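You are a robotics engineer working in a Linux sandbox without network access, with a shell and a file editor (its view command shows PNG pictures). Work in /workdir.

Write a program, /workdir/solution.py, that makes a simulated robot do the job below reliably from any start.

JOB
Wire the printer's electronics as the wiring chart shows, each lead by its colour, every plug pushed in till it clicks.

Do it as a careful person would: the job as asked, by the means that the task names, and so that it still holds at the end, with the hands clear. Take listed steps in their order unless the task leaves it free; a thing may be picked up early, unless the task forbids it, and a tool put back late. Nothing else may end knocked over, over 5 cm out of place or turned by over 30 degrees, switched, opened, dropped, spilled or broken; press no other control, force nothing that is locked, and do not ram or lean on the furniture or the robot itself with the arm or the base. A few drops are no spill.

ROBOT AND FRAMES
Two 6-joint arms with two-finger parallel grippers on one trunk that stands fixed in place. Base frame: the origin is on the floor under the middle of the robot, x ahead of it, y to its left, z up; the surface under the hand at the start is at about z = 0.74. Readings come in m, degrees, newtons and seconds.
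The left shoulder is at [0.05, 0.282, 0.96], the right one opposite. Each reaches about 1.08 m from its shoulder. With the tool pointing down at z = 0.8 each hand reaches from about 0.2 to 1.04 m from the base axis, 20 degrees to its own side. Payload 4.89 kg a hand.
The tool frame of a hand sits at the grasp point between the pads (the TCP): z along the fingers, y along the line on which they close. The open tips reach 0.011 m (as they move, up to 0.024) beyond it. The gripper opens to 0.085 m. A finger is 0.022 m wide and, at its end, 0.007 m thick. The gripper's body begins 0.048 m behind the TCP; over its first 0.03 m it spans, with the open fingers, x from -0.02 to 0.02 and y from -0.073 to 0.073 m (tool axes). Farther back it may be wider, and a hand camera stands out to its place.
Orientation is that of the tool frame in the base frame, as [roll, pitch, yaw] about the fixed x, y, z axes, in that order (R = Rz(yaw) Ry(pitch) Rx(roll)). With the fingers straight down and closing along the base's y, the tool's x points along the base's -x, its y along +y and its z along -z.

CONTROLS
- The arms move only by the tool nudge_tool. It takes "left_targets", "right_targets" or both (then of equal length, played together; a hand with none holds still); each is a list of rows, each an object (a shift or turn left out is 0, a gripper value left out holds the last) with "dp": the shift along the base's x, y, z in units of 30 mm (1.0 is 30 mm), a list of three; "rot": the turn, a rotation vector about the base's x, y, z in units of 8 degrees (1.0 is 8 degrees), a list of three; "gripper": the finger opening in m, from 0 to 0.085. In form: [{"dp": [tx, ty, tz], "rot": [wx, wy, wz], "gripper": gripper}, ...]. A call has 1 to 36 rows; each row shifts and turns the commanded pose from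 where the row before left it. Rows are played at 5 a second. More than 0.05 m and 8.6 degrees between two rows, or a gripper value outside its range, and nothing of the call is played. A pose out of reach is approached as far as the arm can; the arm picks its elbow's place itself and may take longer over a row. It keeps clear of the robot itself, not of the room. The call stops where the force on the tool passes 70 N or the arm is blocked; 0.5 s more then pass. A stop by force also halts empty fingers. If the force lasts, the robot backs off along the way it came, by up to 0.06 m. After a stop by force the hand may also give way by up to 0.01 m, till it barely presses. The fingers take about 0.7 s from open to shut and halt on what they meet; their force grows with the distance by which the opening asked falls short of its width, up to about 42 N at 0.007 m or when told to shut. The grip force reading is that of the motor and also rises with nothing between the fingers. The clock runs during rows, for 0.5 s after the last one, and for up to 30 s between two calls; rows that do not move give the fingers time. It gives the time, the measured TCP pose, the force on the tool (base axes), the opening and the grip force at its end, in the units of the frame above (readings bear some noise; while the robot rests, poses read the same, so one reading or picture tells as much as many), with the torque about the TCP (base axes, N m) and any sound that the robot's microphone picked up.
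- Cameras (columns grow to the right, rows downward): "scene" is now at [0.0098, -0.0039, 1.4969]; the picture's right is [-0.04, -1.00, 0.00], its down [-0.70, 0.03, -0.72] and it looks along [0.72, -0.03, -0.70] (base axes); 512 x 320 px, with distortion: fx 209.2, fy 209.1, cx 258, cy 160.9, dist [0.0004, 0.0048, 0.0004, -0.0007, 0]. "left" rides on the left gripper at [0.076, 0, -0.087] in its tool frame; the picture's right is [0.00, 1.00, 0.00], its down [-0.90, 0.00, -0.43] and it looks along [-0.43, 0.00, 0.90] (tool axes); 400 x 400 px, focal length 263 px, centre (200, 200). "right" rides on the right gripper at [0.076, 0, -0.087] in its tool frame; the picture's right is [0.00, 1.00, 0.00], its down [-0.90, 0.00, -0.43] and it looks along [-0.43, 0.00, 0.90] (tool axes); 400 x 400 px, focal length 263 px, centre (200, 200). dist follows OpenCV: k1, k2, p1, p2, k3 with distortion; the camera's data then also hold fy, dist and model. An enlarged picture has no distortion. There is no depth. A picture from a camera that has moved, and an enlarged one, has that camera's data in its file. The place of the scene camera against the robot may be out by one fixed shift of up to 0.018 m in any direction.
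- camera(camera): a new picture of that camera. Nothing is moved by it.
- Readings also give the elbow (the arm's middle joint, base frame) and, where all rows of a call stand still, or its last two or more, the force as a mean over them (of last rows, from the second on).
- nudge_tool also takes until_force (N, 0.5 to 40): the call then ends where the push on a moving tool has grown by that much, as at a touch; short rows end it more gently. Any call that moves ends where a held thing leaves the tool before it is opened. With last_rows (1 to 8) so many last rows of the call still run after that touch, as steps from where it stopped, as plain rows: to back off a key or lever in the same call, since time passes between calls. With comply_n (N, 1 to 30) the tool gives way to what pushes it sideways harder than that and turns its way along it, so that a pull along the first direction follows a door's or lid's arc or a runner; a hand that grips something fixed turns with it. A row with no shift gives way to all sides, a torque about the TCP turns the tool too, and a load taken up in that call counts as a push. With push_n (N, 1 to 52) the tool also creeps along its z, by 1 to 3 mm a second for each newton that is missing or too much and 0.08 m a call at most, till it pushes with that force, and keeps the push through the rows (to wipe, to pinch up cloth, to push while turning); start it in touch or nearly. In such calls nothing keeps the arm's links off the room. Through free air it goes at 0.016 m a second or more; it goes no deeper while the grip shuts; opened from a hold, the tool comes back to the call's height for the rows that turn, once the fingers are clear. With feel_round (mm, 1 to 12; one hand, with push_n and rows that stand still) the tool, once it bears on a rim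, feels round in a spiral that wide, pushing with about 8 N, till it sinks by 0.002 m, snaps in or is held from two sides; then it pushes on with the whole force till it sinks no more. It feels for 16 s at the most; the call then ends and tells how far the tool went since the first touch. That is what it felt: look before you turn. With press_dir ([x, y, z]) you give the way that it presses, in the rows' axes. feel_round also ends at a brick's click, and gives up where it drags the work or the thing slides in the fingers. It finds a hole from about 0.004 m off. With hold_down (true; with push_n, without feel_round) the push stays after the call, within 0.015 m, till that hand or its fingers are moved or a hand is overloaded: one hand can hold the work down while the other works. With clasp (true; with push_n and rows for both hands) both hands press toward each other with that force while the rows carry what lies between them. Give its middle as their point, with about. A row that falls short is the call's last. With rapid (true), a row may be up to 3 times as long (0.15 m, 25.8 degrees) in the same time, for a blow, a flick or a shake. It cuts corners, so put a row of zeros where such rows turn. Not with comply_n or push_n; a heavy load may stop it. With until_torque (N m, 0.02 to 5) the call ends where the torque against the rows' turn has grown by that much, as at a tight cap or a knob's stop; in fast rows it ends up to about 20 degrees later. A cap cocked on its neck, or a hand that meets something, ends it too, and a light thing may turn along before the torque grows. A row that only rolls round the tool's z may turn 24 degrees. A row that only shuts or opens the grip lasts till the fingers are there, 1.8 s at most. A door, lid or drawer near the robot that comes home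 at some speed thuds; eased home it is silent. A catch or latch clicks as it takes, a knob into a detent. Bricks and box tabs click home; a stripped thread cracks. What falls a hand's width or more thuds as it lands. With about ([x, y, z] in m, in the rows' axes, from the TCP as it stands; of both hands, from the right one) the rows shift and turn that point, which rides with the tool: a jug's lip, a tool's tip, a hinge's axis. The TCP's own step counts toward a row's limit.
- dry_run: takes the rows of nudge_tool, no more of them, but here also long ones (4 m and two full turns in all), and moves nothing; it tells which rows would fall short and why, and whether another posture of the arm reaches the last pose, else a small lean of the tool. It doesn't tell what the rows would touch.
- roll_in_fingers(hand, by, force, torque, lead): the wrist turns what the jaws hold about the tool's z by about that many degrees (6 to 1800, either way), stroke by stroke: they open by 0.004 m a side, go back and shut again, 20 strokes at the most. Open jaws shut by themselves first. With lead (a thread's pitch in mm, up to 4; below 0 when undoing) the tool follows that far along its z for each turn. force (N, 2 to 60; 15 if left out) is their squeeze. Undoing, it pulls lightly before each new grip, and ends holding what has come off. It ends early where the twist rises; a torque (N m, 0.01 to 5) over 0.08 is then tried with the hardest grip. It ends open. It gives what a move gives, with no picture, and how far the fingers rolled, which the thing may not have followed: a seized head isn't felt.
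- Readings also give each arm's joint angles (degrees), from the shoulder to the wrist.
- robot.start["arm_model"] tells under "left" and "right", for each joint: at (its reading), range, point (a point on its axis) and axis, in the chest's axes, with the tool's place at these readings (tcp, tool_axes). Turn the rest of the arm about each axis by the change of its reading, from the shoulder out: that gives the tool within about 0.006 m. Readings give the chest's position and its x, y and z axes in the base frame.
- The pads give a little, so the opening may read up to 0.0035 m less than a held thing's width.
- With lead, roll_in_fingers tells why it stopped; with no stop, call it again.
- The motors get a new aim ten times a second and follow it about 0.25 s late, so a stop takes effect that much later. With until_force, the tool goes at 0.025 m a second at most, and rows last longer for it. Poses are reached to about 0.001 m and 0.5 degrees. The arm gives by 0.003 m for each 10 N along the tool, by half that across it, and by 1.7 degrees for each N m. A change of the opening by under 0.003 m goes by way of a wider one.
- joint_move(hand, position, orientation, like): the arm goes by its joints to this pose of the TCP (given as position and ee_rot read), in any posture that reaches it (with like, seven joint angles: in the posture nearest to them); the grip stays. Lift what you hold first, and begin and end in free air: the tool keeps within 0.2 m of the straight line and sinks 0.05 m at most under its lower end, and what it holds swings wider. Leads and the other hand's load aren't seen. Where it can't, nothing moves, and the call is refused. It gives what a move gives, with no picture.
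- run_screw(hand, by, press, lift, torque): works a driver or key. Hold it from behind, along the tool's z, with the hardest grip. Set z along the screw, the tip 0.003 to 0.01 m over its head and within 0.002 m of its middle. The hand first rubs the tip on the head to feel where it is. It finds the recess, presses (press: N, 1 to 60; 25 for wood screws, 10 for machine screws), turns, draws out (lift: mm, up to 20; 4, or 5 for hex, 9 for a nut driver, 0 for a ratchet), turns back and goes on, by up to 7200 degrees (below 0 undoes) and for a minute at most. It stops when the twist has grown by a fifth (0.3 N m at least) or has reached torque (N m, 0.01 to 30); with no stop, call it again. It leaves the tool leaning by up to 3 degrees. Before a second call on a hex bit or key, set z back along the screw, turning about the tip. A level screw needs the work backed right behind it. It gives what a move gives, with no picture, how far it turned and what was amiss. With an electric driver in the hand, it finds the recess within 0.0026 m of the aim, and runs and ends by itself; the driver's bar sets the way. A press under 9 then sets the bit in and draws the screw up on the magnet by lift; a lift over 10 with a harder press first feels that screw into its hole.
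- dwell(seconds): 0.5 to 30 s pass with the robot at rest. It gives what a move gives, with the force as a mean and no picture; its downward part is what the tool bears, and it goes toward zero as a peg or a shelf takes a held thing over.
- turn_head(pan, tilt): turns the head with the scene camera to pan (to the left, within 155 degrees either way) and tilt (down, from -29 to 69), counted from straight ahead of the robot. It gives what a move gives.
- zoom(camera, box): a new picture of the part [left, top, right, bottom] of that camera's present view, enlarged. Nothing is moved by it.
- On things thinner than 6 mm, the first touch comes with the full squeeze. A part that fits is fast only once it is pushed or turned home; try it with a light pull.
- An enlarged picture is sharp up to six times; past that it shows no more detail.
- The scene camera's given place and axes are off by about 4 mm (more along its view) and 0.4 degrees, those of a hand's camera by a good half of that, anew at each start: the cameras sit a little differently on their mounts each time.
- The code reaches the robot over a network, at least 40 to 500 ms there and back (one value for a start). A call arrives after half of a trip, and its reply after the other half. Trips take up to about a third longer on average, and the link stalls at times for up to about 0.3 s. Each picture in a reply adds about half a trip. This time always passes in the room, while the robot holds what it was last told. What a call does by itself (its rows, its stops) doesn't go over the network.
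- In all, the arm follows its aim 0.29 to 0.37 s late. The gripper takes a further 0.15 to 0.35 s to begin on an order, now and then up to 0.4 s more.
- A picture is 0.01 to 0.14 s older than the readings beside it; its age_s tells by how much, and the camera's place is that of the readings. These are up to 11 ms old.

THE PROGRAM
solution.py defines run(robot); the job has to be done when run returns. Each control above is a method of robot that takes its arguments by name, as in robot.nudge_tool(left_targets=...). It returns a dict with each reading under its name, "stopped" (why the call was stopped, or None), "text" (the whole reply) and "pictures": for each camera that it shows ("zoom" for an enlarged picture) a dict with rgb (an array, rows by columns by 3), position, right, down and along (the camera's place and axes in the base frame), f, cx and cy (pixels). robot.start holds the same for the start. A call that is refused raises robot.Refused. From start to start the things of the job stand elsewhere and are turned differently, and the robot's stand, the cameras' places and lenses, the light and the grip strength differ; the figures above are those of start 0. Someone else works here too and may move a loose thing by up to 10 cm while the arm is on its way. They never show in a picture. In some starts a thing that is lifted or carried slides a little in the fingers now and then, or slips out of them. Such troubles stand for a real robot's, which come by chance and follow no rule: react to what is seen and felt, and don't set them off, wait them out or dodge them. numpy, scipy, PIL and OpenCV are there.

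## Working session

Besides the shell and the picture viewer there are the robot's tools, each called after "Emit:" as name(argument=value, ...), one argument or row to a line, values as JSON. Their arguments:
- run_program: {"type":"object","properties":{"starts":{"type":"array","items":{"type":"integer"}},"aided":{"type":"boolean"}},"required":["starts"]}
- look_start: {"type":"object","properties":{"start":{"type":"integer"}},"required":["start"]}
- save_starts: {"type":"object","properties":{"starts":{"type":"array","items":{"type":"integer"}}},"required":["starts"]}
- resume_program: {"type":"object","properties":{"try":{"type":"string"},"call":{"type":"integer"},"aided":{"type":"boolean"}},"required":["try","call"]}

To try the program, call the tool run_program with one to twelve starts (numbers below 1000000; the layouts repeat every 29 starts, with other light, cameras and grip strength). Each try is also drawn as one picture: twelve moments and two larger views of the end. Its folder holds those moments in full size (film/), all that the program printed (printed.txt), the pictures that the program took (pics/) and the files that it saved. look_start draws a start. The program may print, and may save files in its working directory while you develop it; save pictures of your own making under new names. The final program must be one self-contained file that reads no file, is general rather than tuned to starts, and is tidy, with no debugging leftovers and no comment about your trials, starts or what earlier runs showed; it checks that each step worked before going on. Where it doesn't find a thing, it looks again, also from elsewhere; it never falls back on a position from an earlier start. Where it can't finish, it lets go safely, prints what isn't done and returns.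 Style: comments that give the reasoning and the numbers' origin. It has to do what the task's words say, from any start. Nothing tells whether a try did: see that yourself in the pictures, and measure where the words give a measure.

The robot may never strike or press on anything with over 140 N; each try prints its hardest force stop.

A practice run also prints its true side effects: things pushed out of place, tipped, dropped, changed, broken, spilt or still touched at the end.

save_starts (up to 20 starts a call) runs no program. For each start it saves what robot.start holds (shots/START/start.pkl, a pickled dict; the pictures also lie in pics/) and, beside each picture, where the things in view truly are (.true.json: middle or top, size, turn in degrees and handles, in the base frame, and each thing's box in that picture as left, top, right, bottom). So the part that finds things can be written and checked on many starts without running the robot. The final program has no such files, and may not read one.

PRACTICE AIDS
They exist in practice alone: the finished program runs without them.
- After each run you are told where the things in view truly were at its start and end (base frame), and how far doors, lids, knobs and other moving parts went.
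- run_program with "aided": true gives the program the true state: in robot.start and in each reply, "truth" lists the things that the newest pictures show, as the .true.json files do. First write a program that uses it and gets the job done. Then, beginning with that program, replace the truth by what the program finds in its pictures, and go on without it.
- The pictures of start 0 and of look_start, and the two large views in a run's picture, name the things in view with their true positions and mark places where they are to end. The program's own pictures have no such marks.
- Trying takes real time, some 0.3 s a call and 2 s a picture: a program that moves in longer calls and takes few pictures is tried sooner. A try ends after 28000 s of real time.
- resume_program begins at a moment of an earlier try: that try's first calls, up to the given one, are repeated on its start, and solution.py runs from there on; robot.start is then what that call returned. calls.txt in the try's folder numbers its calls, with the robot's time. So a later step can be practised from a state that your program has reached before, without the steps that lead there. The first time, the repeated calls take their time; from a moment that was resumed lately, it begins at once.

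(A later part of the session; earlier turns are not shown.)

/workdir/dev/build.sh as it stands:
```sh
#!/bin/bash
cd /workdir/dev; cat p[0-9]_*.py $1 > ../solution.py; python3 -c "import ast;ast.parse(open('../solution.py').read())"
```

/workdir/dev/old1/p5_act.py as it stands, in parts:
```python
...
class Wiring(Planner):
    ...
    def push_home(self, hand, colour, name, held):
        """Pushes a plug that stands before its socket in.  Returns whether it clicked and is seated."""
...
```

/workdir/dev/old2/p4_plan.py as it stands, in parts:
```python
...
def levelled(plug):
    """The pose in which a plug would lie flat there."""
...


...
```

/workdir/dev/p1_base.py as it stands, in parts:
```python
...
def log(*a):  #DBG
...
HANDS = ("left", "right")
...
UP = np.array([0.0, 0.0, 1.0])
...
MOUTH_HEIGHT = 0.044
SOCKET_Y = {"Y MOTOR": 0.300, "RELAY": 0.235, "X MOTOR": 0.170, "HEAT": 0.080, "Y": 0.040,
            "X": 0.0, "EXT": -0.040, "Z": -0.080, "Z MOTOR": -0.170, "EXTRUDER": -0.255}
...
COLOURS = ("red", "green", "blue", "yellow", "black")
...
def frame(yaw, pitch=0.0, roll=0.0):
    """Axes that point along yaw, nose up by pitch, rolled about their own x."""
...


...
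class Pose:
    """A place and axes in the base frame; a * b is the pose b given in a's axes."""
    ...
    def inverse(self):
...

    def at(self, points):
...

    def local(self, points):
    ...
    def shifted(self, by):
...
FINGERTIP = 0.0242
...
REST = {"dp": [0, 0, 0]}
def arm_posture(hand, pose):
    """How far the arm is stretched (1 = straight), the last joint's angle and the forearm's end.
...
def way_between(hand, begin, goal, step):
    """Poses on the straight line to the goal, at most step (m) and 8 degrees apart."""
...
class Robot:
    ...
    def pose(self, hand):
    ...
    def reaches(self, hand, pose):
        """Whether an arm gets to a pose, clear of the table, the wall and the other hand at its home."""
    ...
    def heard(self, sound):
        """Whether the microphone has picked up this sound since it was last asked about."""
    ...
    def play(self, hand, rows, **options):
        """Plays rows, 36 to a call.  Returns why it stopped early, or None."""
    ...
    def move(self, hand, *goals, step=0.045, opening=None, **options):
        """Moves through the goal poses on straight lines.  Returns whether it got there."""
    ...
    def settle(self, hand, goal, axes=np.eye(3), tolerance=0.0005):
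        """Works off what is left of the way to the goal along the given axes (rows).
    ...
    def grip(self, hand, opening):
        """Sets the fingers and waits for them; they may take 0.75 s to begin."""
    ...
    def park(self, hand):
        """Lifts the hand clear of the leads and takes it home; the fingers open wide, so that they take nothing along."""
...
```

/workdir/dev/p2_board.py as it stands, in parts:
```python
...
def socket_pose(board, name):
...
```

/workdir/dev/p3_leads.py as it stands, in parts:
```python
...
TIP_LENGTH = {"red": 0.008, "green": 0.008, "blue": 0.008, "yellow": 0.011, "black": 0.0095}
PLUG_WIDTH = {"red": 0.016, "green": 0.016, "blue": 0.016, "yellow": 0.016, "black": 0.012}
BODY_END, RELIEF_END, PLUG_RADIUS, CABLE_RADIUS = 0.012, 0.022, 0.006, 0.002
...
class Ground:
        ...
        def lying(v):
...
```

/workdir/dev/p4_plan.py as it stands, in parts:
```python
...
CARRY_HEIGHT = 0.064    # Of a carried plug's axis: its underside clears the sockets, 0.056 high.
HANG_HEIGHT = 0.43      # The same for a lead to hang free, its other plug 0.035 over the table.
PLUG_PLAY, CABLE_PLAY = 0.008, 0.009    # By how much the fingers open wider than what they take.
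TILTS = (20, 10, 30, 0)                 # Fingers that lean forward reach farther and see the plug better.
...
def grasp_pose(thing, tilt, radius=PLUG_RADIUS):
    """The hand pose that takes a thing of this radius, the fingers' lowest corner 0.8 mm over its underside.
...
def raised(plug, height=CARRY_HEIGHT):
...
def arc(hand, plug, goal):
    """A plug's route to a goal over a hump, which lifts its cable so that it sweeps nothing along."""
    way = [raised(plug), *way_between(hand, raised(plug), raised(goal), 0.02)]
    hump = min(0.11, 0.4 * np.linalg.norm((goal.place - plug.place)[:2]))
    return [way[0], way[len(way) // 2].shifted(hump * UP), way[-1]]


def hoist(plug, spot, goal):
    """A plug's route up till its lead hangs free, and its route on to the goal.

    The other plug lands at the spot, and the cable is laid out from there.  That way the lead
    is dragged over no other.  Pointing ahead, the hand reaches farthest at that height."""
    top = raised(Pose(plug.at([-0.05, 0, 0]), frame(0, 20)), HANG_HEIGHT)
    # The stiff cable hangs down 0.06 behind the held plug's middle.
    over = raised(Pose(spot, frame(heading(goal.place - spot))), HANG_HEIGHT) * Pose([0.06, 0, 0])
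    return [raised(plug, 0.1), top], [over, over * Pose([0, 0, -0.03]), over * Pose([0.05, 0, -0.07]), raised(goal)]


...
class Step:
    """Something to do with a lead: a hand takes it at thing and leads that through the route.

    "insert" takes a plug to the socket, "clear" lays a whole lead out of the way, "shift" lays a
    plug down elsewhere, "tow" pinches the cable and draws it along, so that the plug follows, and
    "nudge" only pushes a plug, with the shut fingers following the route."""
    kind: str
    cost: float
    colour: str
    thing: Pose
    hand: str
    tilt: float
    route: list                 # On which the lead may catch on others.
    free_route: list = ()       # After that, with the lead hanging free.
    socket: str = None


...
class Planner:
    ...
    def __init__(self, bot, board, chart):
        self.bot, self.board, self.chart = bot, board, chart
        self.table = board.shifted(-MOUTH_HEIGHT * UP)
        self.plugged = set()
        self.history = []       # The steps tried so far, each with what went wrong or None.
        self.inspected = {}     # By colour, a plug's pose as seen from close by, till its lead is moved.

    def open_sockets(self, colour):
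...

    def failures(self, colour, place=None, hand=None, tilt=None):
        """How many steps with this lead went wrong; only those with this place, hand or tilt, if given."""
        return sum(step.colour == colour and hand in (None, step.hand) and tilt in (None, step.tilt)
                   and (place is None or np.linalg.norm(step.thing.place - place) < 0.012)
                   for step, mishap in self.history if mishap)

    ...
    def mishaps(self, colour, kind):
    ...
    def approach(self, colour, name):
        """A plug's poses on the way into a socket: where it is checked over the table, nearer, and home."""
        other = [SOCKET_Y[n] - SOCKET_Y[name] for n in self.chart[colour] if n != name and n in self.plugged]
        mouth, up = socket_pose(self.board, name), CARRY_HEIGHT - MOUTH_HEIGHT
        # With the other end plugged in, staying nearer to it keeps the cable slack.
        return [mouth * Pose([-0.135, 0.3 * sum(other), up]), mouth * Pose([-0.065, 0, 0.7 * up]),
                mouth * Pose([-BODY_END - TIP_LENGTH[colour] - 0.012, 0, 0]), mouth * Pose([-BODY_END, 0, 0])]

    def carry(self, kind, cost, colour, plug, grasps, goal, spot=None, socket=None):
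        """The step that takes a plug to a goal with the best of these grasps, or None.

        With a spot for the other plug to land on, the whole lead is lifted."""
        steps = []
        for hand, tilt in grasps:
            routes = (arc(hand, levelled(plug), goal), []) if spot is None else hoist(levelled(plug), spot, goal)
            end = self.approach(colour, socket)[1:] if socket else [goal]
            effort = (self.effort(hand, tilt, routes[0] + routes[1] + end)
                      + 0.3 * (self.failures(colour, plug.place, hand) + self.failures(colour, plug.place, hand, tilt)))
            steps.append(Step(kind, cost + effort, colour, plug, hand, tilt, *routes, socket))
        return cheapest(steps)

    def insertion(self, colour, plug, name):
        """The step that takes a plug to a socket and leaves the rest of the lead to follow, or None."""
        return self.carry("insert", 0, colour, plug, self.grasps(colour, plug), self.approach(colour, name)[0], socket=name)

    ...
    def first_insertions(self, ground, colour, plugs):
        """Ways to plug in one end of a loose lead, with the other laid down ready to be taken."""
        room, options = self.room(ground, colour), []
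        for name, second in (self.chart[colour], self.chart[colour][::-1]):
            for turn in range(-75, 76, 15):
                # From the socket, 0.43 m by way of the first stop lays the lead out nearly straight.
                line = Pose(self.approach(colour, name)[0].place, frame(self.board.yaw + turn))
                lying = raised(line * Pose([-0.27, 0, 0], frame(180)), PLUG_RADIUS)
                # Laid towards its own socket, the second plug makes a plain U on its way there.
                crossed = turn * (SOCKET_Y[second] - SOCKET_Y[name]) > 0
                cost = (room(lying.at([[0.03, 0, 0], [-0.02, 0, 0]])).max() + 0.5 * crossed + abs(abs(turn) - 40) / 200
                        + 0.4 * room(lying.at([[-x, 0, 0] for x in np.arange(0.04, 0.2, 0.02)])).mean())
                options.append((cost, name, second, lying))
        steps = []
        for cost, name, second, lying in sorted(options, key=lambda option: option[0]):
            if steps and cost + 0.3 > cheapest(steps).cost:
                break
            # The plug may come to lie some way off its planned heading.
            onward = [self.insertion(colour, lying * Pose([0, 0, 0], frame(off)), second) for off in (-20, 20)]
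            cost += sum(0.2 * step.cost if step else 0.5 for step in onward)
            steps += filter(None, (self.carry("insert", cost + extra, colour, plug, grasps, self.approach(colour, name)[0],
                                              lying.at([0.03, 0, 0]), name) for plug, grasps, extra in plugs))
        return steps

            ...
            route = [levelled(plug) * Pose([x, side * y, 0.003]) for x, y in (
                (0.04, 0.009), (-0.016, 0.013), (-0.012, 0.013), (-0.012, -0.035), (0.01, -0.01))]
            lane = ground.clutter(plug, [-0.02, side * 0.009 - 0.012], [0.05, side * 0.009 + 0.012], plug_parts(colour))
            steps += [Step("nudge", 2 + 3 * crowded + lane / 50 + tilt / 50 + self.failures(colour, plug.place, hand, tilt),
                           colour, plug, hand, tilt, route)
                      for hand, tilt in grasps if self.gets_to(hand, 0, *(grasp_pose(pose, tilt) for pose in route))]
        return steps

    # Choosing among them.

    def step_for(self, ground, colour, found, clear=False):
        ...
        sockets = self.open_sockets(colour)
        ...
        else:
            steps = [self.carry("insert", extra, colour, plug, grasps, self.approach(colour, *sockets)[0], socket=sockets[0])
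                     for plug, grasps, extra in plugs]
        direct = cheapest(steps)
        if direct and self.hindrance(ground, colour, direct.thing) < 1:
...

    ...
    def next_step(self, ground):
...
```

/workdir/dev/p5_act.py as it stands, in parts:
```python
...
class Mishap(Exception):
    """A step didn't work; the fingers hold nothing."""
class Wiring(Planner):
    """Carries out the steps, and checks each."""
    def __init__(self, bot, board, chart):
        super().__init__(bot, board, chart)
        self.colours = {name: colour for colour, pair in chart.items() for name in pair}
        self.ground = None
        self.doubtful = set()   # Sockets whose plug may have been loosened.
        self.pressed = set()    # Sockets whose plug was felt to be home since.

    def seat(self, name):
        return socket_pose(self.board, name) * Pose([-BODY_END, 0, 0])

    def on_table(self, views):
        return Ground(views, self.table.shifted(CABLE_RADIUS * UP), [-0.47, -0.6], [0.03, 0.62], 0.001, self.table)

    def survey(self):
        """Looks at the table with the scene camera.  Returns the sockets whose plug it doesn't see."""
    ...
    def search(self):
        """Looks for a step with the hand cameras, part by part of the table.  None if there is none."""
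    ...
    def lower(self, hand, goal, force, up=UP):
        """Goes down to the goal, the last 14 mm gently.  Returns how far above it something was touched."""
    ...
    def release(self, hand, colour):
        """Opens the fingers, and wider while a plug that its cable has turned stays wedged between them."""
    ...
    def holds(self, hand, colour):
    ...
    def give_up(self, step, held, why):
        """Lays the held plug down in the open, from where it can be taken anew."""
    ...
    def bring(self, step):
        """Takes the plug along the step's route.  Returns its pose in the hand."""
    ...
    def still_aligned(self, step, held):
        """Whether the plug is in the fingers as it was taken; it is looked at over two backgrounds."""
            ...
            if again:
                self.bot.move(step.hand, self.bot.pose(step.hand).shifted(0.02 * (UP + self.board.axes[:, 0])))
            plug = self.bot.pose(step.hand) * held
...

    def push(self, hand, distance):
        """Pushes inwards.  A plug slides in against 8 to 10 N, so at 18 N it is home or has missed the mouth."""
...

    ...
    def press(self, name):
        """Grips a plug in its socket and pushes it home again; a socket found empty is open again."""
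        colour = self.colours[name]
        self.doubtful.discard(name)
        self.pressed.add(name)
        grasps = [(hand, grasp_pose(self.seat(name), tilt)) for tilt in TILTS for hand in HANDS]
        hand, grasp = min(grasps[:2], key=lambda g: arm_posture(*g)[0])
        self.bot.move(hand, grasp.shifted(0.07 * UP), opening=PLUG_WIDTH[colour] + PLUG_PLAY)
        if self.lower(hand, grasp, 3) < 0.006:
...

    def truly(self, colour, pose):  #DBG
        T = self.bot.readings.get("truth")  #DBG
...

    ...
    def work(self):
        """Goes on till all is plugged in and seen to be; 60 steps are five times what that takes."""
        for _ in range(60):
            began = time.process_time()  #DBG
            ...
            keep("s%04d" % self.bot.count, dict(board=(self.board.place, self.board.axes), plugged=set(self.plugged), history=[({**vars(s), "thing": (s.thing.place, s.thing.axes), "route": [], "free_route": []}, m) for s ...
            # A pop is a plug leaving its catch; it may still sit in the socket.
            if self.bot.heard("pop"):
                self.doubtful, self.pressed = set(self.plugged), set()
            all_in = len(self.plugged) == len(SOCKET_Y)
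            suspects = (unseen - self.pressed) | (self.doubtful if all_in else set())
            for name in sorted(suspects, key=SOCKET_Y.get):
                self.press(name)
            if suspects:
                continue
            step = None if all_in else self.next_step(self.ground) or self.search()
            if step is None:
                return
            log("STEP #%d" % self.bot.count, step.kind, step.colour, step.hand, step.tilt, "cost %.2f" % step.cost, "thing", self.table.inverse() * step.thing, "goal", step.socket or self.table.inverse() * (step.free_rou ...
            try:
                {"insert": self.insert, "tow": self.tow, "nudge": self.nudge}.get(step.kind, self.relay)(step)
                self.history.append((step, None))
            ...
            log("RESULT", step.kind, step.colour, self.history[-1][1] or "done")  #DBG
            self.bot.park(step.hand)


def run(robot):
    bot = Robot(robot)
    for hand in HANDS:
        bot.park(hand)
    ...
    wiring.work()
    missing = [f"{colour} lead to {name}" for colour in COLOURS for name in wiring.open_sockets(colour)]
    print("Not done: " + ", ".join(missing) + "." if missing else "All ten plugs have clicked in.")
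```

```bash
cd /workdir/dev; mkdir -p old4; cp p*.py old4/; python3 - <<'E'
import re
def sub(f,a,b):
    s=open(f).read(); assert s.count(a)==1,(f,a,s.count(a)); open(f,'w').write(s.replace(a,b))
f='p4_plan.py'
sub(f,'''HANG_HEIGHT = 0.43      # The same for a lead to hang free, its other plug 0.035 over the table.
''','''APPROACH_HEIGHT = 0.11  # The same near the sockets, where a plugged cable may arch up by 0.09.
HANG_HEIGHT = 0.43      # The same for a lead to hang free, its other plug 0.035 over the table.
''')
sub(f,'''    way = [raised(plug), *way_between(hand, raised(plug), raised(goal), 0.02)]
''','''    way = [raised(plug), *way_between(hand, raised(plug), goal, 0.02)]
''')
sub(f,'''over * Pose([0.05, 0, -0.07]), raised(goal)]''','''over * Pose([0.05, 0, -0.07]), goal]''')
sub(f,'''        """A plug's poses on the way into a socket: where it is checked over the table, nearer, and home."""
''','''        """A plug's poses on the way into a socket: where it is checked over the table, nearer, and home.

        It comes down steeply, so that it sweeps no neighbour's cable into the mouth."""
''')
sub(f,'''socket_pose(self.board, name), CARRY_HEIGHT - MOUTH_HEIGHT''','''socket_pose(self.board, name), APPROACH_HEIGHT - MOUTH_HEIGHT''')
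sub(f,'''        return [mouth * Pose([-0.135, 0.3 * sum(other), up]), mouth * Pose([-0.065, 0, 0.7 * up]),
                mouth * Pose([-BODY_END - TIP_LENGTH[colour] - 0.012, 0, 0]), mouth * Pose([-BODY_END, 0, 0])]
''','''        return [mouth * Pose([-0.16, 0.3 * sum(other), up]), mouth * Pose([-0.07, 0, up]),
                mouth * Pose([-BODY_END - TIP_LENGTH[colour] - 0.01, 0, 0]), self.seat(name)]
''')
sub(f,'''        steps = []
        for hand, tilt in grasps:
            routes = (arc(hand, levelled(plug), goal), []) if spot is None else hoist(levelled(plug), spot, goal)
            end = self.approach(colour, socket)[1:] if socket else [goal]
''','''        steps = []
        over, *end = self.approach(colour, socket) if socket else (raised(goal), goal)
        for hand, tilt in grasps:
            routes = (arc(hand, levelled(plug), over), []) if spot is None else hoist(levelled(plug), spot, over)
''')
sub(f,'''    def carry(self, kind, cost, colour, plug, grasps, goal, spot=None, socket=None):
        """The step that takes a plug to a goal with the best of these grasps, or None.
''','''    def carry(self, kind, cost, colour, plug, grasps, goal=None, spot=None, socket=None):
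        """The step that takes a plug to a goal on the table or to a socket, with the best of these grasps, or None.
''')
sub(f,'''self.grasps(colour, plug), self.approach(colour, name)[0], socket=name)''','''self.grasps(colour, plug), socket=name)''')
sub(f,'''            steps += filter(None, (self.carry("insert", cost + extra, colour, plug, grasps, self.approach(colour, name)[0],
                                              lying.at([0.03, 0, 0]), name) for plug, grasps, extra in plugs))
''','''            steps += filter(None, (self.carry("insert", cost + extra, colour, plug, grasps, spot=lying.at([0.03, 0, 0]),
                                              socket=name) for plug, grasps, extra in plugs))
''')
sub(f,'''            steps = [self.carry("insert", extra, colour, plug, grasps, self.approach(colour, *sockets)[0], socket=sockets[0])
                     for plug, grasps, extra in plugs]
''','''            steps = [self.carry("insert", extra, colour, plug, grasps, socket=sockets[0]) for plug, grasps, extra in plugs]
''')
sub(f,'''                # From the socket, 0.43 m by way of the first stop lays the lead out nearly straight.
''','''                # From the socket, 0.4 m by way of the first stop lays the lead out nearly straight.
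''')
sub(f,'''line * Pose([-0.27, 0, 0], frame(180))''','''line * Pose([-0.25, 0, 0], frame(180))''')
sub(f,'''    def failures(self, colour, place=None''','''    def seat(self, name):
        """The pose of a plug that is home in this socket."""
        return socket_pose(self.board, name) * Pose([-BODY_END, 0, 0])

    def failures(self, colour, place=None''')
sub(f,'''    plug down elsewhere, "tow" pinches the cable and draws it along, so that the plug follows, and
    "nudge" only pushes a plug, with the shut fingers following the route."""''','''    plug down elsewhere, "tow" pinches the cable and draws it along, so that the plug follows,
    "nudge" only pushes a plug, with the shut fingers following the route, and "reseat" makes sure
    of a plug in its socket."""''')
sub(f,'''    # Choosing among them.
''','''    def reseating(self, name):
        """The step that makes sure of a socket's plug, for the arm that is stretched less by it."""
        colour = next(colour for colour, pair in self.chart.items() if name in pair)
        hand = min(HANDS, key=lambda hand: arm_posture(hand, grasp_pose(self.seat(name), TILTS[0]))[0])
        return Step("reseat", 0, colour, self.approach(colour, name)[0], hand, TILTS[0], [], socket=name)

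    # Choosing among them.
''')

f='p5_act.py'
sub(f,'''    def seat(self, name):
        return socket_pose(self.board, name) * Pose([-BODY_END, 0, 0])

''','')
sub(f,'''        self.pressed = set()    # Sockets whose plug was felt to be home since.
''','''        self.reseated = set()   # Sockets whose plug was felt to be there, and heard to click again.
''')
sub(f,'''.shifted(0.02 * (UP + self.board.axes[:, 0])))''','''.shifted(-0.03 * self.board.axes[:, 0]))''')
s=open(f).read()
a=s.index('    def push(self, hand, distance):'); b=s.index('    def truly(self')
s=s[:a]+'''    def push_home(self, step, held, distance):
        """Pushes the held plug into its socket till it clicks, and lets go.  Returns whether it went in at once."""
        bot, hand, inward = self.bot, step.hand, self.board.axes[:, 0]
        bot.heard("snap")
        # A plug slides in against 8 to 10 N, so at 18 N it is home or has missed the mouth.
        bot.play(hand, [{"dp": list(inward * 0.002 / 0.03)}] * int((distance + 0.008) / 0.002), until_force=18)
        clicked = at_once = bot.heard("snap")
        log("  pushed", np.round(self.seat(step.socket).local((bot.pose(hand) * held).place) * 1000, 1), clicked)  #DBG
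        if not clicked and self.holds(hand, step.colour):
            bot.play(hand, [REST] * 2, push_n=20, feel_round=4, press_dir=list(inward))
            clicked = bot.heard("snap")
            log("  felt", self.seat(step.socket).inverse() * bot.pose(hand) * held, clicked)  #DBG
        if not clicked:
            bot.move(hand, bot.pose(hand).shifted(-0.03 * inward), step=0.004)
            bot.move(hand, raised(bot.pose(hand) * held) * held.inverse())
            self.give_up(step, held, "no click")
        self.release(hand, step.colour)
        self.plugged.add(step.socket)
        return at_once

    def wipe(self, hand, name):
        """Strokes down a socket's face and away from it with the shut fingers, in case a cable lies across the mouth."""
        bot, mouth = self.bot, socket_pose(self.board, name)
        # The fingers are 22 mm wide; 2 mm from the face, no 4 mm cable slips by them.
        stops = [-0.013, 0, 0.066], [-0.013, 0, 0.03], [-0.013, 0, -0.022], [-0.07, 0, -0.022]
        for tilt in sorted(TILTS):
            above, top, *stroke = (mouth * Pose(stop, frame(0, tilt)) * Pose(FINGERTIP * UP) for stop in stops)
            if bot.reaches(hand, above) and bot.move(hand, above, top, opening=0, step=0.03):
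                bot.settle(hand, top)
                bot.move(hand, *stroke, step=0.005, until_force=4)
                log("  wiped", tilt, mouth.local(bot.pose(hand).at(-FINGERTIP * UP)))  #DBG
                break
        bot.park(hand)

    def insert(self, step):
        bot, hand, colour, name = self.bot, step.hand, step.colour, step.socket
        if any((tried.socket, mishap) == (name, "no click") for tried, mishap in self.history[-1:]):
            self.wipe(hand, name)
        held = self.bring(step)
        # After three such regrips it is the look that errs, and the push has to tell.
        if self.mishaps(colour, "slid") % 4 < 3 and not self.still_aligned(step, held):
            self.give_up(step, held, "slid")
        _, near, close, seat = self.approach(colour, name)
        distance = TIP_LENGTH[colour] + 0.003
        before = seat * Pose([-distance, 0, 0]) * held.inverse()
        bot.move(hand, near * held.inverse(), close * held.inverse(), step=0.02)
        bot.move(hand, before, step=0.01)
        if not self.holds(hand, colour):
            self.give_up(step, held, "slipped out")
        bot.settle(hand, before, seat.axes.T[1:])
        log("  before", np.round(seat.local((bot.pose(hand) * held).place) * 1000, 1))  #DBG
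        self.reseated.discard(name)
        # One that had to be felt in may sit askew.
        if not self.push_home(step, held, distance):
            self.doubtful.add(name)

    def reseat(self, step):
        """Draws a plug half out and pushes it home again.  It slides as hard as it unlatches, so only the click tells."""
        bot, hand, colour, name = self.bot, step.hand, step.colour, step.socket
        self.doubtful.discard(name)
        self.reseated.add(name)
        grasp = grasp_pose(self.seat(name), step.tilt)
        bot.move(hand, grasp.shifted(0.07 * UP), opening=PLUG_WIDTH[colour] + PLUG_PLAY)
        if self.lower(hand, grasp, 3) > 0.006:
            raise Mishap("blocked")
        bot.settle(hand, grasp, grasp.axes.T[1:2])
        self.plugged.discard(name)
        bot.grip(hand, 0)
        if not self.holds(hand, colour):
            self.release(hand, colour)
            raise Mishap("fallen out")
        held = bot.pose(hand).inverse() * self.seat(name)
        bot.move(hand, bot.pose(hand).shifted(-0.006 * self.board.axes[:, 0]), step=0.002)
        log("  drawn", np.round(self.seat(name).local((bot.pose(hand) * held).place) * 1000, 1), bot.sounds)  #DBG
        bot.heard("pop")
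        self.push_home(step, held, 0.006)

'''+s[b:]
a=s.index('            # A pop is a plug leaving'); b=s.index('            if step is None:\n                return\n')
s=s[:a]+'''            # A pop is a plug leaving its catch; it may still sit in the socket.
            if self.bot.heard("pop"):
                self.doubtful, self.reseated = set(self.plugged), set()
            all_in = len(self.plugged) == len(SOCKET_Y)
            suspects = (unseen - self.reseated) | (self.doubtful if all_in else set())
            if suspects:
                step = self.reseating(min(suspects, key=SOCKET_Y.get))
            else:
                step = None if all_in else self.next_step(self.ground) or self.search()
'''+s[b:]
s=s.replace('''{"insert": self.insert, "tow": self.tow, "nudge": self.nudge}.get(step.kind, self.relay)(step)''','''actions.get(step.kind, self.relay)(step)''')
s=s.replace('''60 steps are five times what that takes."""
        for _ in range(60):''','''75 steps are five times what that takes."""
        actions = {"insert": self.insert, "reseat": self.reseat, "tow": self.tow, "nudge": self.nudge}
        for _ in range(75):''')
open(f,'w').write(s)
E
grep -n "pressed\|\.press(" p*.py; ./build.sh && echo ok
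```

```text
ok
```

```bash
cd /workdir/dev; python3 - <<'E'
def sub(f,a,b):
    s=open(f).read(); assert s.count(a)==1,(f,a,s.count(a)); open(f,'w').write(s.replace(a,b))
f='p5_act.py'
sub(f,'''        if any((tried.socket, mishap) == (name, "no click") for tried, mishap in self.history[-1:]):
            self.wipe(hand, name)
''','')
sub(f,'''        self.doubtful.discard(name)
        self.reseated.add(name)
        grasp =''','''        self.doubtful.add(name)
        self.reseated.add(name)
        grasp =''')
sub(f,'''        self.plugged.discard(name)
        bot.grip(hand, 0)
''','''        self.doubtful.discard(name)
        self.plugged.discard(name)
        bot.grip(hand, 0)
''')
sub(f,'''            self.bot.park(step.hand)


def run''','''            self.bot.park(step.hand)
            if self.history[-1][1] == "no click":
                self.wipe(step.hand, step.socket)


def run''')
sub(f,'''    missing = [f"{colour} lead to {name}" for colour in COLOURS for name in wiring.open_sockets(colour)]
''','''    missing = [f"{colour} lead to {name}" for name, colour in wiring.colours.items()
               if name not in wiring.plugged - wiring.doubtful]
''')
sub(f,'''        self.colours = {name: colour for colour, pair in chart.items() for name in pair}
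''','')
sub(f,'''        self.reseated = set()   # Sockets whose plug was felt to be there, and heard to click again.
''','''        self.reseated = set()   # Sockets whose plug was felt for; that outweighs not seeing it.
''')
f='p4_plan.py'
sub(f,'''        self.table = board.shifted(-MOUTH_HEIGHT * UP)
''','''        self.colours = {name: colour for colour, pair in chart.items() for name in pair}
        self.table = board.shifted(-MOUTH_HEIGHT * UP)
''')
sub(f,'''        colour = next(colour for colour, pair in self.chart.items() if name in pair)
        hand = min(HANDS, key=lambda hand: arm_posture(hand, grasp_pose(self.seat(name), TILTS[0]))[0])
        return Step("reseat", 0, colour, self.approach(colour, name)[0], hand, TILTS[0], [], socket=name)
''','''        colour = self.colours[name]
        stop = self.approach(colour, name)[0]
        tilt = TILTS[self.failures(colour, stop.place) % 2]
        hand = min(HANDS, key=lambda hand: arm_posture(hand, grasp_pose(self.seat(name), tilt))[0])
        return Step("reseat", 0, colour, stop, hand, tilt, [], socket=name)
''')
E
cat > sab5.py <<'E'
_insert = Wiring.insert
_done = set()
def _sab_insert(self, step):
    bot, name = self.bot, step.socket
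    near = [n for n in self.plugged if 0.01 < abs(SOCKET_Y[n] - SOCKET_Y[name]) < 0.045 and not self.open_sockets(self.colours[n])]
    if near and name not in _done and len(_done) < 3:
        _done.add(name)
        hand = "left" if SOCKET_Y[name] > 0.01 else "right"
        at = lambda n, x, y, z: socket_pose(self.board, n) * Pose([x, y, z - MOUTH_HEIGHT], frame(0, 10)) * Pose(FINGERTIP * UP)
        n = near[0]
        bot.move(hand, at(n, -0.105, 0, 0.11), opening=0.04)
        bot.move(hand, at(n, -0.105, 0, 0.003), step=0.01, until_force=4)
        w = bot.grip(hand, 0)
        side = np.sign(SOCKET_Y[name] - SOCKET_Y[n])
        if w > 0.0005:
            bot.move(hand, at(n, -0.09, 0.02 * side, 0.04), at(name, -0.014, 0.012 * side, 0.04), step=0.006, until_force=6)
        bot.grip(hand, 0.014)
        log("SAB cable of", n, "before", name, w)
        bot.move(hand, bot.pose(hand).shifted(0.05 * UP), step=0.01)
        bot.park(hand)
        self.survey()
    _insert(self, step)
Wiring.insert = _sab_insert
_work = Wiring.work
def _sab(self):
    _work(self)
    log("SAB reseat all")
    self.doubtful = set(self.plugged)
    _work(self)
Wiring.work = _sab
E
sed -i 's/elif l.startswith(.  felt.): cur+=. .+l.strip()/elif l.startswith(("  felt","  drawn")): cur+=" "+l.strip()\n        elif l.startswith("  wiped"): print(l)/' show.sh; ./build.sh sab5.py
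```

```text
(no output)
```

Emit:
run_program(
  starts=[95,90],
  aided=true,
)

```text
start 95: the program ran to its end; ended at 5877 s after 2518 calls; force stops 0; side effects: none; picture: runs/027_start95/film.png
truly, at the start (base frame, m): red lead middle [0.768, -0.111, 0.743]; red plug middle [0.782, 0.003, 0.746], turned -17.0 degrees; red plug middle [0.82, -0.009, 0.746], turned -17.0 degrees; green lead middle [0.682, 0.152, 0.743]; green plug middle [0.648, 0.085, 0.746], turned 164.0 degrees; green plug middle [0.687, 0.074, 0.746], turned 164.0 degrees; blue lead middle [0.852, 0.253, 0.743]; blue plug middle [0.823, 0.147, 0.746], turned 164.0 degrees; blue plug middle [0.862, 0.137, 0.746], turned 164.0 degrees; yellow lead middle [0.718, 0.322, 0.743]; yellow plug middle [0.675, 0.214, 0.746], turned 168.0 degrees; yellow plug middle [0.714, 0.206, 0.746], turned 168.0 degrees; black lead middle [0.617, -0.141, 0.743]; black plug middle [0.608, -0.026, 0.746], turned -5.0 degrees; black plug middle [0.648, -0.03, 0.746], turned -5.0 degrees
truly, at the end (base frame, m): red lead middle [0.761, 0.179, 0.772]; red plug middle [0.862, 0.08, 0.784], turned -90.0 degrees; red plug middle [0.862, 0.25, 0.784], turned -90.0 degrees; green lead middle [0.812, 0.254, 0.757]; green plug middle [0.862, 0.38, 0.784], turned -90.0 degrees; green plug middle [0.862, 0.12, 0.783], turned -90.0 degrees; blue lead middle [0.687, 0.01, 0.755]; blue plug middle [0.611, -0.025, 0.753], turned -44.0 degrees; blue plug middle [0.801, -0.099, 0.748], turned 28.0 degrees; yellow lead middle [0.777, -0.05, 0.762]; yellow plug middle [0.859, 0.038, 0.785], turned -86.0 degrees; yellow plug middle [0.863, -0.175, 0.784], turned -90.0 degrees; black lead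 middle [0.758, 0.236, 0.759]
Not done: red lead to X, red lead to X MOTOR, green lead to Y, green lead to Y MOTOR, blue lead to Z, blue lead to Z MOTOR, yellow lead to EXT, yellow lead to EXTRUDER, black lead to HEAT, black lead to RELAY.

start 90: the program ran to its end; ended at 1310 s after 555 calls; force stops 0; side effects: none; picture: runs/027_start90/film.png
truly, at the start (base frame, m): red lead middle [0.737, -0.103, 0.744]; red plug middle [0.762, 0.002, 0.746], turned -27.0 degrees; red plug middle [0.803, -0.002, 0.746], turned -26.0 degrees; green lead middle [0.56, 0.088, 0.743]; green plug middle [0.608, -0.016, 0.746], turned -145.0 degrees; green plug middle [0.641, 0.006, 0.746], turned -145.0 degrees; blue lead middle [0.794, 0.269, 0.743]; blue plug middle [0.754, 0.165, 0.746], turned 162.0 degrees; blue plug middle [0.792, 0.153, 0.746], turned 162.0 degrees; yellow lead middle [0.587, 0.354, 0.743]; yellow plug middle [0.601, 0.239, 0.746], turned -163.0 degrees; yellow plug middle [0.639, 0.251, 0.746], turned -163.0 degrees; black lead middle [0.697, -0.218, 0.743]; black plug middle [0.623, -0.125, 0.746], turned 27.0 degrees; black plug middle [0.666, -0.111, 0.747], turned 31.0 degrees
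truly, at the end (base frame, m): red lead middle [0.749, 0.072, 0.771]; red plug middle [0.812, 0.03, 0.784], turned -90.0 degrees; green lead middle [0.81, 0.016, 0.797]; green plug middle [0.779, 0.072, 0.758], turned -85.0 degrees; green plug middle [0.776, 0.116, 0.751], turned -120.0 degrees; blue lead middle [0.71, -0.105, 0.778]; blue plug middle [0.812, -0.05, 0.784], turned -90.0 degrees; blue plug middle [0.812, -0.14, 0.784], turned 90.0 degrees; yellow lead middle [0.761, -0.131, 0.772]; yellow plug middle [0.808, -0.01, 0.783], turned -90.0 degrees; yellow plug middle [0.814, -0.225, 0.784], turned -90.0 degrees; black lead middle [0.721, 0.189, 0.763]; black plug middle [0.813, 0.11, 0.784], turned -90.0 degrees; black plug middle [0.813, 0.265, 0.784], turned -89.0 degrees
Not done: red lead to X, red lead to X MOTOR, green lead to Y, green lead to Y MOTOR, blue lead to Z, blue lead to Z MOTOR, yellow lead to EXT, yellow lead to EXTRUDER, black lead to HEAT, black lead to RELAY.
```

```bash
cd /workdir/dev; ./show.sh -q ../runs/027_start90 | cut -c1-220
```

```text
== ../runs/027_start90
#121 insert red l20 X | SAB cable of Y before X 0.0
#146 insert yellow r20 EXT | SAB cable of X before EXT 0.0017 <pop#153> (p-5 r-2)
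#178 reseat red l20 X -> fallen out
#199 tow red l0  -> blocked
#211 insert red l20 X -> caught
#227 tow red l0  -> caught
#282 insert blue r20 Z | SAB cable of EXT before Z 0.0029
#310 reseat blue r20 Z MOTOR drawn [-3.7  0.4 -0.2] [] p-0.1! felt [-0.0001 0.0005 0.0018 | 0.7 -5.3 -0.4] False <pop#320> -> no click
  wiped 0 [-0.0692 -0.0008 -0.0209]
#336 insert blue r20 Z MOTOR (p-13 r88) w12.1 roll-60.0 -> on its side
#350 insert blue l20 Z MOTOR (p-15 r0)
#403 insert black l20 RELAY err(-0.3 -0.4 -1.2 p1) held(-0. -0.6 -1.6 t89)
#420 insert red l20 X <pop#428>
#442 reseat yellow r20 EXTRUDER drawn [-3.3 -0.3  0.2] [] p0.! felt [0.0000 0.0002 0.0014 | -0.3 -4.2 -1.9] False <pop#451> -> no click
  wiped 0 [-0.071  -0.0005 -0.022 ]
#464 reseat green l20 Y MOTOR -> fallen out
#474 reseat green l20 Y <pop#477> -> fallen out
 | SAB reseat all steps 26 t 1310.1
```

```bash
cd /workdir/dev; ./show.sh ../runs/027_start95 | cut -c1-200 | head -60
```

```text
== ../runs/027_start95
#26 clear red l20 
#45 tow blue l0 
#56 insert blue l20 Z MOTOR
#76 insert blue l20 Z
#95 clear yellow l20 
#115 insert green l20 Y held(-0.8 -0.1 0. t94)
#139 insert green l20 Y MOTOR
#158 insert red l20 X | SAB cable of Y before X 0.0
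#191 tow red l0 
#202 insert red l20 X MOTOR
#220 insert black l20 HEAT | SAB cable of Y before HEAT 0.0 held(0.3 -0.6 -1.7 t91) e-1.2/0.88 p-7.8! -> no click
  wiped 0 [-0.0694  0.0003 -0.0229]
#260 insert yellow l30 EXTRUDER
#281 insert yellow r20 EXT | SAB cable of Z before EXT 0.0021 <pop#287>
#307 reseat blue r20 Z -> fallen out
#320 tow blue r0  -> caught
#333 insert blue r20 Z e1.2/0.68
#351 reseat yellow l20 EXT drawn [-5.4  0.3  0. ] [] p0.3! felt [0.0002 0.0008 -0.0002 | -0.8 -0.0 0.8] False <pop#360> -> no click
  wiped 0 [-0.0679 -0.0009 -0.0229]
#376 insert yellow r20 EXT
#396 insert black l20 RELAY held(1.2 -0.1 -1.9 t91)
#416 insert black l20 HEAT (p-4 r0)
#434 reseat yellow r20 EXTRUDER drawn [-3.6  0.1 -0.4] [] p-0.2! felt [-0.0002 0.0000 0.0006 | 1.2 -3.0 -1.5] False <pop#444> -> no click
  wiped 0 [-0.0673 -0.0011 -0.0226]
#462 insert yellow r20 EXTRUDER (p-4 r-2)
#483 reseat blue r20 Z MOTOR -> blocked
#489 reseat blue r10 Z MOTOR <pop#495> drawn [-5.9 -1.8  0.8] ['pop']
#501 reseat blue r10 Z <pop#507> drawn [-7.   0.2 -0.2] ['pop']
#513 reseat yellow l10 EXT drawn [-2.6  0.1 -0.1] [] p0.4! felt [0.0001 0.0005 0.0007 | -0.9 -2.3 0.2] False <pop#522> -> no click
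  wiped 0 [-0.0702  0.0018 -0.0219]
#536 insert yellow r20 EXT
#558 reseat yellow r10 EXTRUDER drawn [-3.2 -0.  -0.2] [] p0.! felt [-0.0004 -0.0005 0.0009 | 0.8 -3.1 0.1] False <pop#566> -> no click
  wiped 0 [-0.0703  0.0003 -0.0225]
#581 insert yellow r20 EXTRUDER (p-4 r-1)
#601 reseat blue r10 Z MOTOR drawn [-3.3 -0.1 -0.2] [] p0.1! felt [0.0002 0.0003 0.0020 | -0.7 -7.9 -2.2] False <pop#610> -> no click
  wiped 0 [-0.0679  0.0013 -0.0221]
#626 insert blue r20 Z MOTOR (p-5 r0)
#645 reseat yellow r20 EXTRUDER drawn [-3.5 -0.4  0.1] [] p0.1! felt [0.0001 0.0004 0.0010 | -1.4 -2.4 -0.3] False <pop#655> -> no click
  wiped 0 [-0.0678 -0.     -0.0213]
#669 insert yellow r20 EXTRUDER
#688 reseat blue r20 Z MOTOR drawn [-2.1 -0.4 -0.1] [] p-0.! felt [-0.0004 -0.0003 0.0024 | 0.4 -8.4 -0.6] False <pop#697> -> no click
  wiped 0 [-0.0696  0.0002 -0.0231]
#711 insert blue r20 Z MOTOR (p0 r19) held(0.2 0.1 -1.2 t88) p-8.1! felt [-0.0005 0.0007 0.0027 | -0.2 -4.9 0.1] True
#732 reseat yellow r10 EXTRUDER drawn [-5.7  0.2 -0.1] [] p0.1! felt [-0.0002 0.0003 0.0018 | -0.1 -5.5 -1.4] False <pop#741> -> no click
  wiped 0 [-0.0701  0.     -0.0206]
#755 insert yellow r20 EXTRUDER
#772 reseat blue r10 Z MOTOR drawn [-2.6 -0.   0.2] [] p0.3! felt [-0.0005 0.0007 0.0021 | -1.1 -7.8 -1.2] False <pop#781> -> no click
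  wiped 0 [-0.0693  0.0008 -0.0193]
#799 insert blue r20 Z MOTOR (p1 r20)
#815 reseat yellow r20 EXTRUDER drawn [-5.9 -0.4  0. ] [] p0.1! felt [-0.0001 0.0002 0.0016 | -0.7 -4.8 -3.0] False <pop#824> -> no click
  wiped 0 [-0.0708  0.0001 -0.0209]
#839 insert yellow r20 EXTRUDER
#859 reseat blue r20 Z MOTOR drawn [-3.1 -0.4  0.2] [] p0.! felt [-0.0003 0.0004 0.0026 | -1.4 -9.2 -3.1] False <pop#867> -> no click
  wiped 0 [-0.0687  0.0013 -0.022 ]
#883 insert blue r20 Z MOTOR (p0 r21)
#900 reseat yellow r10 EXTRUDER -> blocked
#906 reseat yellow r20 EXTRUDER drawn [-3.3  0.1 -0. ] [] p0.2! felt [0.0000 0.0002 0.0012 | 0.6 -3.2 -0.8] False <pop#915> -> no click
  wiped 0 [-0.0687 -0.0002 -0.0231]
#928 insert yellow r20 EXTRUDER (p-4 r-1)
```

```bash
cd /workdir/dev; grep -h -B1 "^  drawn" ../runs/027_start9*/log.txt | grep -v "^--" | paste - - | sed -E 's/.*F (\[[^]]*\]) open ([0-9.]+)(.*)drawn/\1 \2 /' | cut -c1-90 | head -50; awk '/^STEP #420 /,/^RESULT/' ../runs/027_start90/log.txt | cut -c1-210; CELL=0.0022 COLS=3 python3 seq.py ../runs/027_start90 /tmp/a.png 400 560
```

```text
[ 8.3 -1.1  0.4] 0.0159  [-3.7  0.4 -0.2] []
[ 9.1  1.7 -0.1] 0.016  [-3.3 -0.3  0.2] []
[ 4.4 -2.5 -1.4] 0.0162  [-5.4  0.3  0. ] []
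[7.8 2.5 0.1] 0.0161  [-3.6  0.1 -0.4] []
[ 0.  -0.4 -0.4] 0.016  [-5.9 -1.8  0.8] ['pop']
[ 0.1 -1.2  1. ] 0.016  [-7.   0.2 -0.2] ['pop']
[7.6 0.5 0.1] 0.0159  [-2.6  0.1 -0.1] []
[ 7.6 -0.9  0.2] 0.0159  [-3.2 -0.  -0.2] []
[ 7.3  1.2 -0.1] 0.016  [-3.3 -0.1 -0.2] []
[7.8 1.2 1.3] 0.0161  [-3.5 -0.4  0.1] []
[ 8.4  2.5 -0.3] 0.0157  [-2.1 -0.4 -0.1] []
[ 3.7  1.9 -0.6] 0.0161  [-5.7  0.2 -0.1] []
[ 8.6 -0.6  0. ] 0.016  [-2.6 -0.   0.2] []
[4.5 4.  0.2] 0.016  [-5.9 -0.4  0. ] []
[9.3 3.2 0.7] 0.016  [-3.1 -0.4  0.2] []
[ 7.7 -0.2 -0.8] 0.0162  [-3.3  0.1 -0. ] []
[ 8.4  1.  -0.4] 0.0157  [-3.1 -0.  -0.2] []
[ 2.5 -0.3 -0.6] 0.0159  [-5.5  0.4 -0.3] []
[8.5 3.  1. ] 0.0163  [-2.8 -0.5 -0.4] []
[ 9.1 -0.8 -0.2] 0.0162  [-3.3 -0.3 -0.3] []
[11.2  2.  -0.2] 0.0163  [-2.3 -0.5 -0.1] []
[7.4 1.  0.3] 0.0162  [-3.1 -0.1 -0.4] []
[ 7.9 -1.2 -0.4] 0.0158  [-2.3 -0.2 -0. ] []
[ 9.3  5.1 -0.6] 0.0159  [-3.1 -0.1 -0. ] []
[ 9.4  3.6 -0.3] 0.0158  [-2.5 -0.1 -0.1] []
[9.4 1.3 0.4] 0.0158  [-2.5 -0.5 -0.3] []
[8.2 0.6 1.2] 0.0158  [-2.8 -0.3 -0.2] []
[7.6 2.5 0.4] 0.0159  [-2.4 -0.4 -0.1] []
[4.  0.5 0.3] 0.0159  [-6.2 -0.6  0.1] []
[ 0.3  0.8 -0.8] 0.0158  [-6.1 -0.6  0.2] ['pop']
[8.2 0.  0.8] 0.0164  [-2.3  0.1  0. ] []
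STEP #420 insert red left 20 cost 2.61 thing [-0.1168 0.1114 0.0060 | -50.3 0.0 0.0] goal X over [] cpu 1.7
   #421 t=1026.1 left 13 [0.7642 0.2023 0.8321 | -50.3 20.0 0.1] F [-0.8  0.4 -0.1] open 0.0238  
   #422 picture left pre [0, 82, 151, 233] 
   #423 t=1028.3 left 3 [0.7021 0.1488 0.8241 | -50.3 20.0 0.2] F [-0.1  0.6  0.2] open 0.0238  
   #424 picture left pre [112, 78, 279, 246] 
  fits [([0.7126 0.1421 0.7457 | -59.8 -1.6 -0.3], 0.938), ([0.7126 0.1421 0.7457 | -59.8 -1.6 -0.3], 0.938), ([0.7126 0.1421 0.7457 | -59.8 -1.6 -0.3], 0.938), ([0.7116 0.1460 0.7476 | -56.4 -5.5 90.0], 0.789)
  seen [0.0027 0.0037 0.0000 | -9.4 0.0 0.0] [('red', 0.86, 1.0, 0), ('red', 0.21, 0.69, 0), ('red', 0.18, 0.62, 0)] TRUE ['[-0.1 -0.1  0. ] y0 t90 z[0.74, 0.752]']
   #425 t=1033.3 left 4 [0.7079 0.1496 0.7787 | -60.1 19.9 0.0] F [0.5 0.3 0.7] open 0.0238  
   #426 t=1035.0 left 5 [0.7069 0.1512 0.7683 | -59.6 19.8 0.0] F [0.3 0.3 0.1] open 0.0238 {'until_force': 5} 
   #427 t=1036.8 left 3 [0.7069 0.1511 0.7684 | -59.6 19.8 0.0] F [ 1.1  1.2 -0.2] open 0.0159  
  gripped [0.7126 0.1421 0.7460 | -59.8 0.0 0.0] 0.0159 above 0.0010
   #428 t=1044.6 left 10 [0.6535 0.0801 0.8712 | -0.2 20.1 -0.1] F [ 0.4 -0.8 -0.2] open 0.0159 {'until_force': 8} ['heard: pop']
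   #429 picture left held [153, 193, 235, 275] 
  held TRUE ['[-0.2 -0.   0.2] y-1 t91 z[0.843, 0.856]']
  edge red 0.0 1.0
   #430 t=1047.7 left 11 [0.7840 0.0318 0.8062 | -0.2 19.7 0.1] F [-0.4  0.   1.4] open 0.0159  
   #431 t=1048.9 left 2 [0.7919 0.0300 0.8069 | -0.2 19.7 0.1] F [ 0.2 -0.2  0.4] open 0.0159  
   #432 t=1049.9 left 1 [0.7907 0.0308 0.8058 | -0.2 19.7 0.1] F [ 0.6 -0.7  0.8] open 0.0159  
   #433 t=1050.8 left 1 [0.7909 0.0296 0.8063 | -0.2 19.7 0.1] F [-0.4  0.1 -0.6] open 0.0159  
   #434 t=1051.8 left 1 [0.7915 0.0298 0.8070 | 0.3 20.1 -0.2] F [-0.7  0.8 -0.8] open 0.0159  
   #435 t=1052.8 left 1 [0.7901 0.0309 0.8068 | 0.3 20.1 -0.2] F [-0.2  0.4 -0.7] open 0.0159  
   #436 t=1053.8 left 1 [0.7908 0.0310 0.8057 | -0.2 20.1 -0.2] F [-0.5 -0.6 -0.4] open 0.0159  
  before [-11.1   0.6  -0.6]
   #437 t=1056.6 left 9 [0.8028 0.0298 0.8060 | -0.2 19.4 0.1] F [-0.6  0.  -0.1] open 0.0159 {'until_force': 18} ['heard: snap', "stopped in row 9 (left hand): the force on the tool changed by as much as was a
  pushed [ 0.6 -0.4 -0.4] True
   #438 t=1058.4 left 3 [0.8038 0.0299 0.8062 | -0.2 19.4 0.2] F [0.2 0.1 0.5] open 0.024  
RESULT insert red done
```

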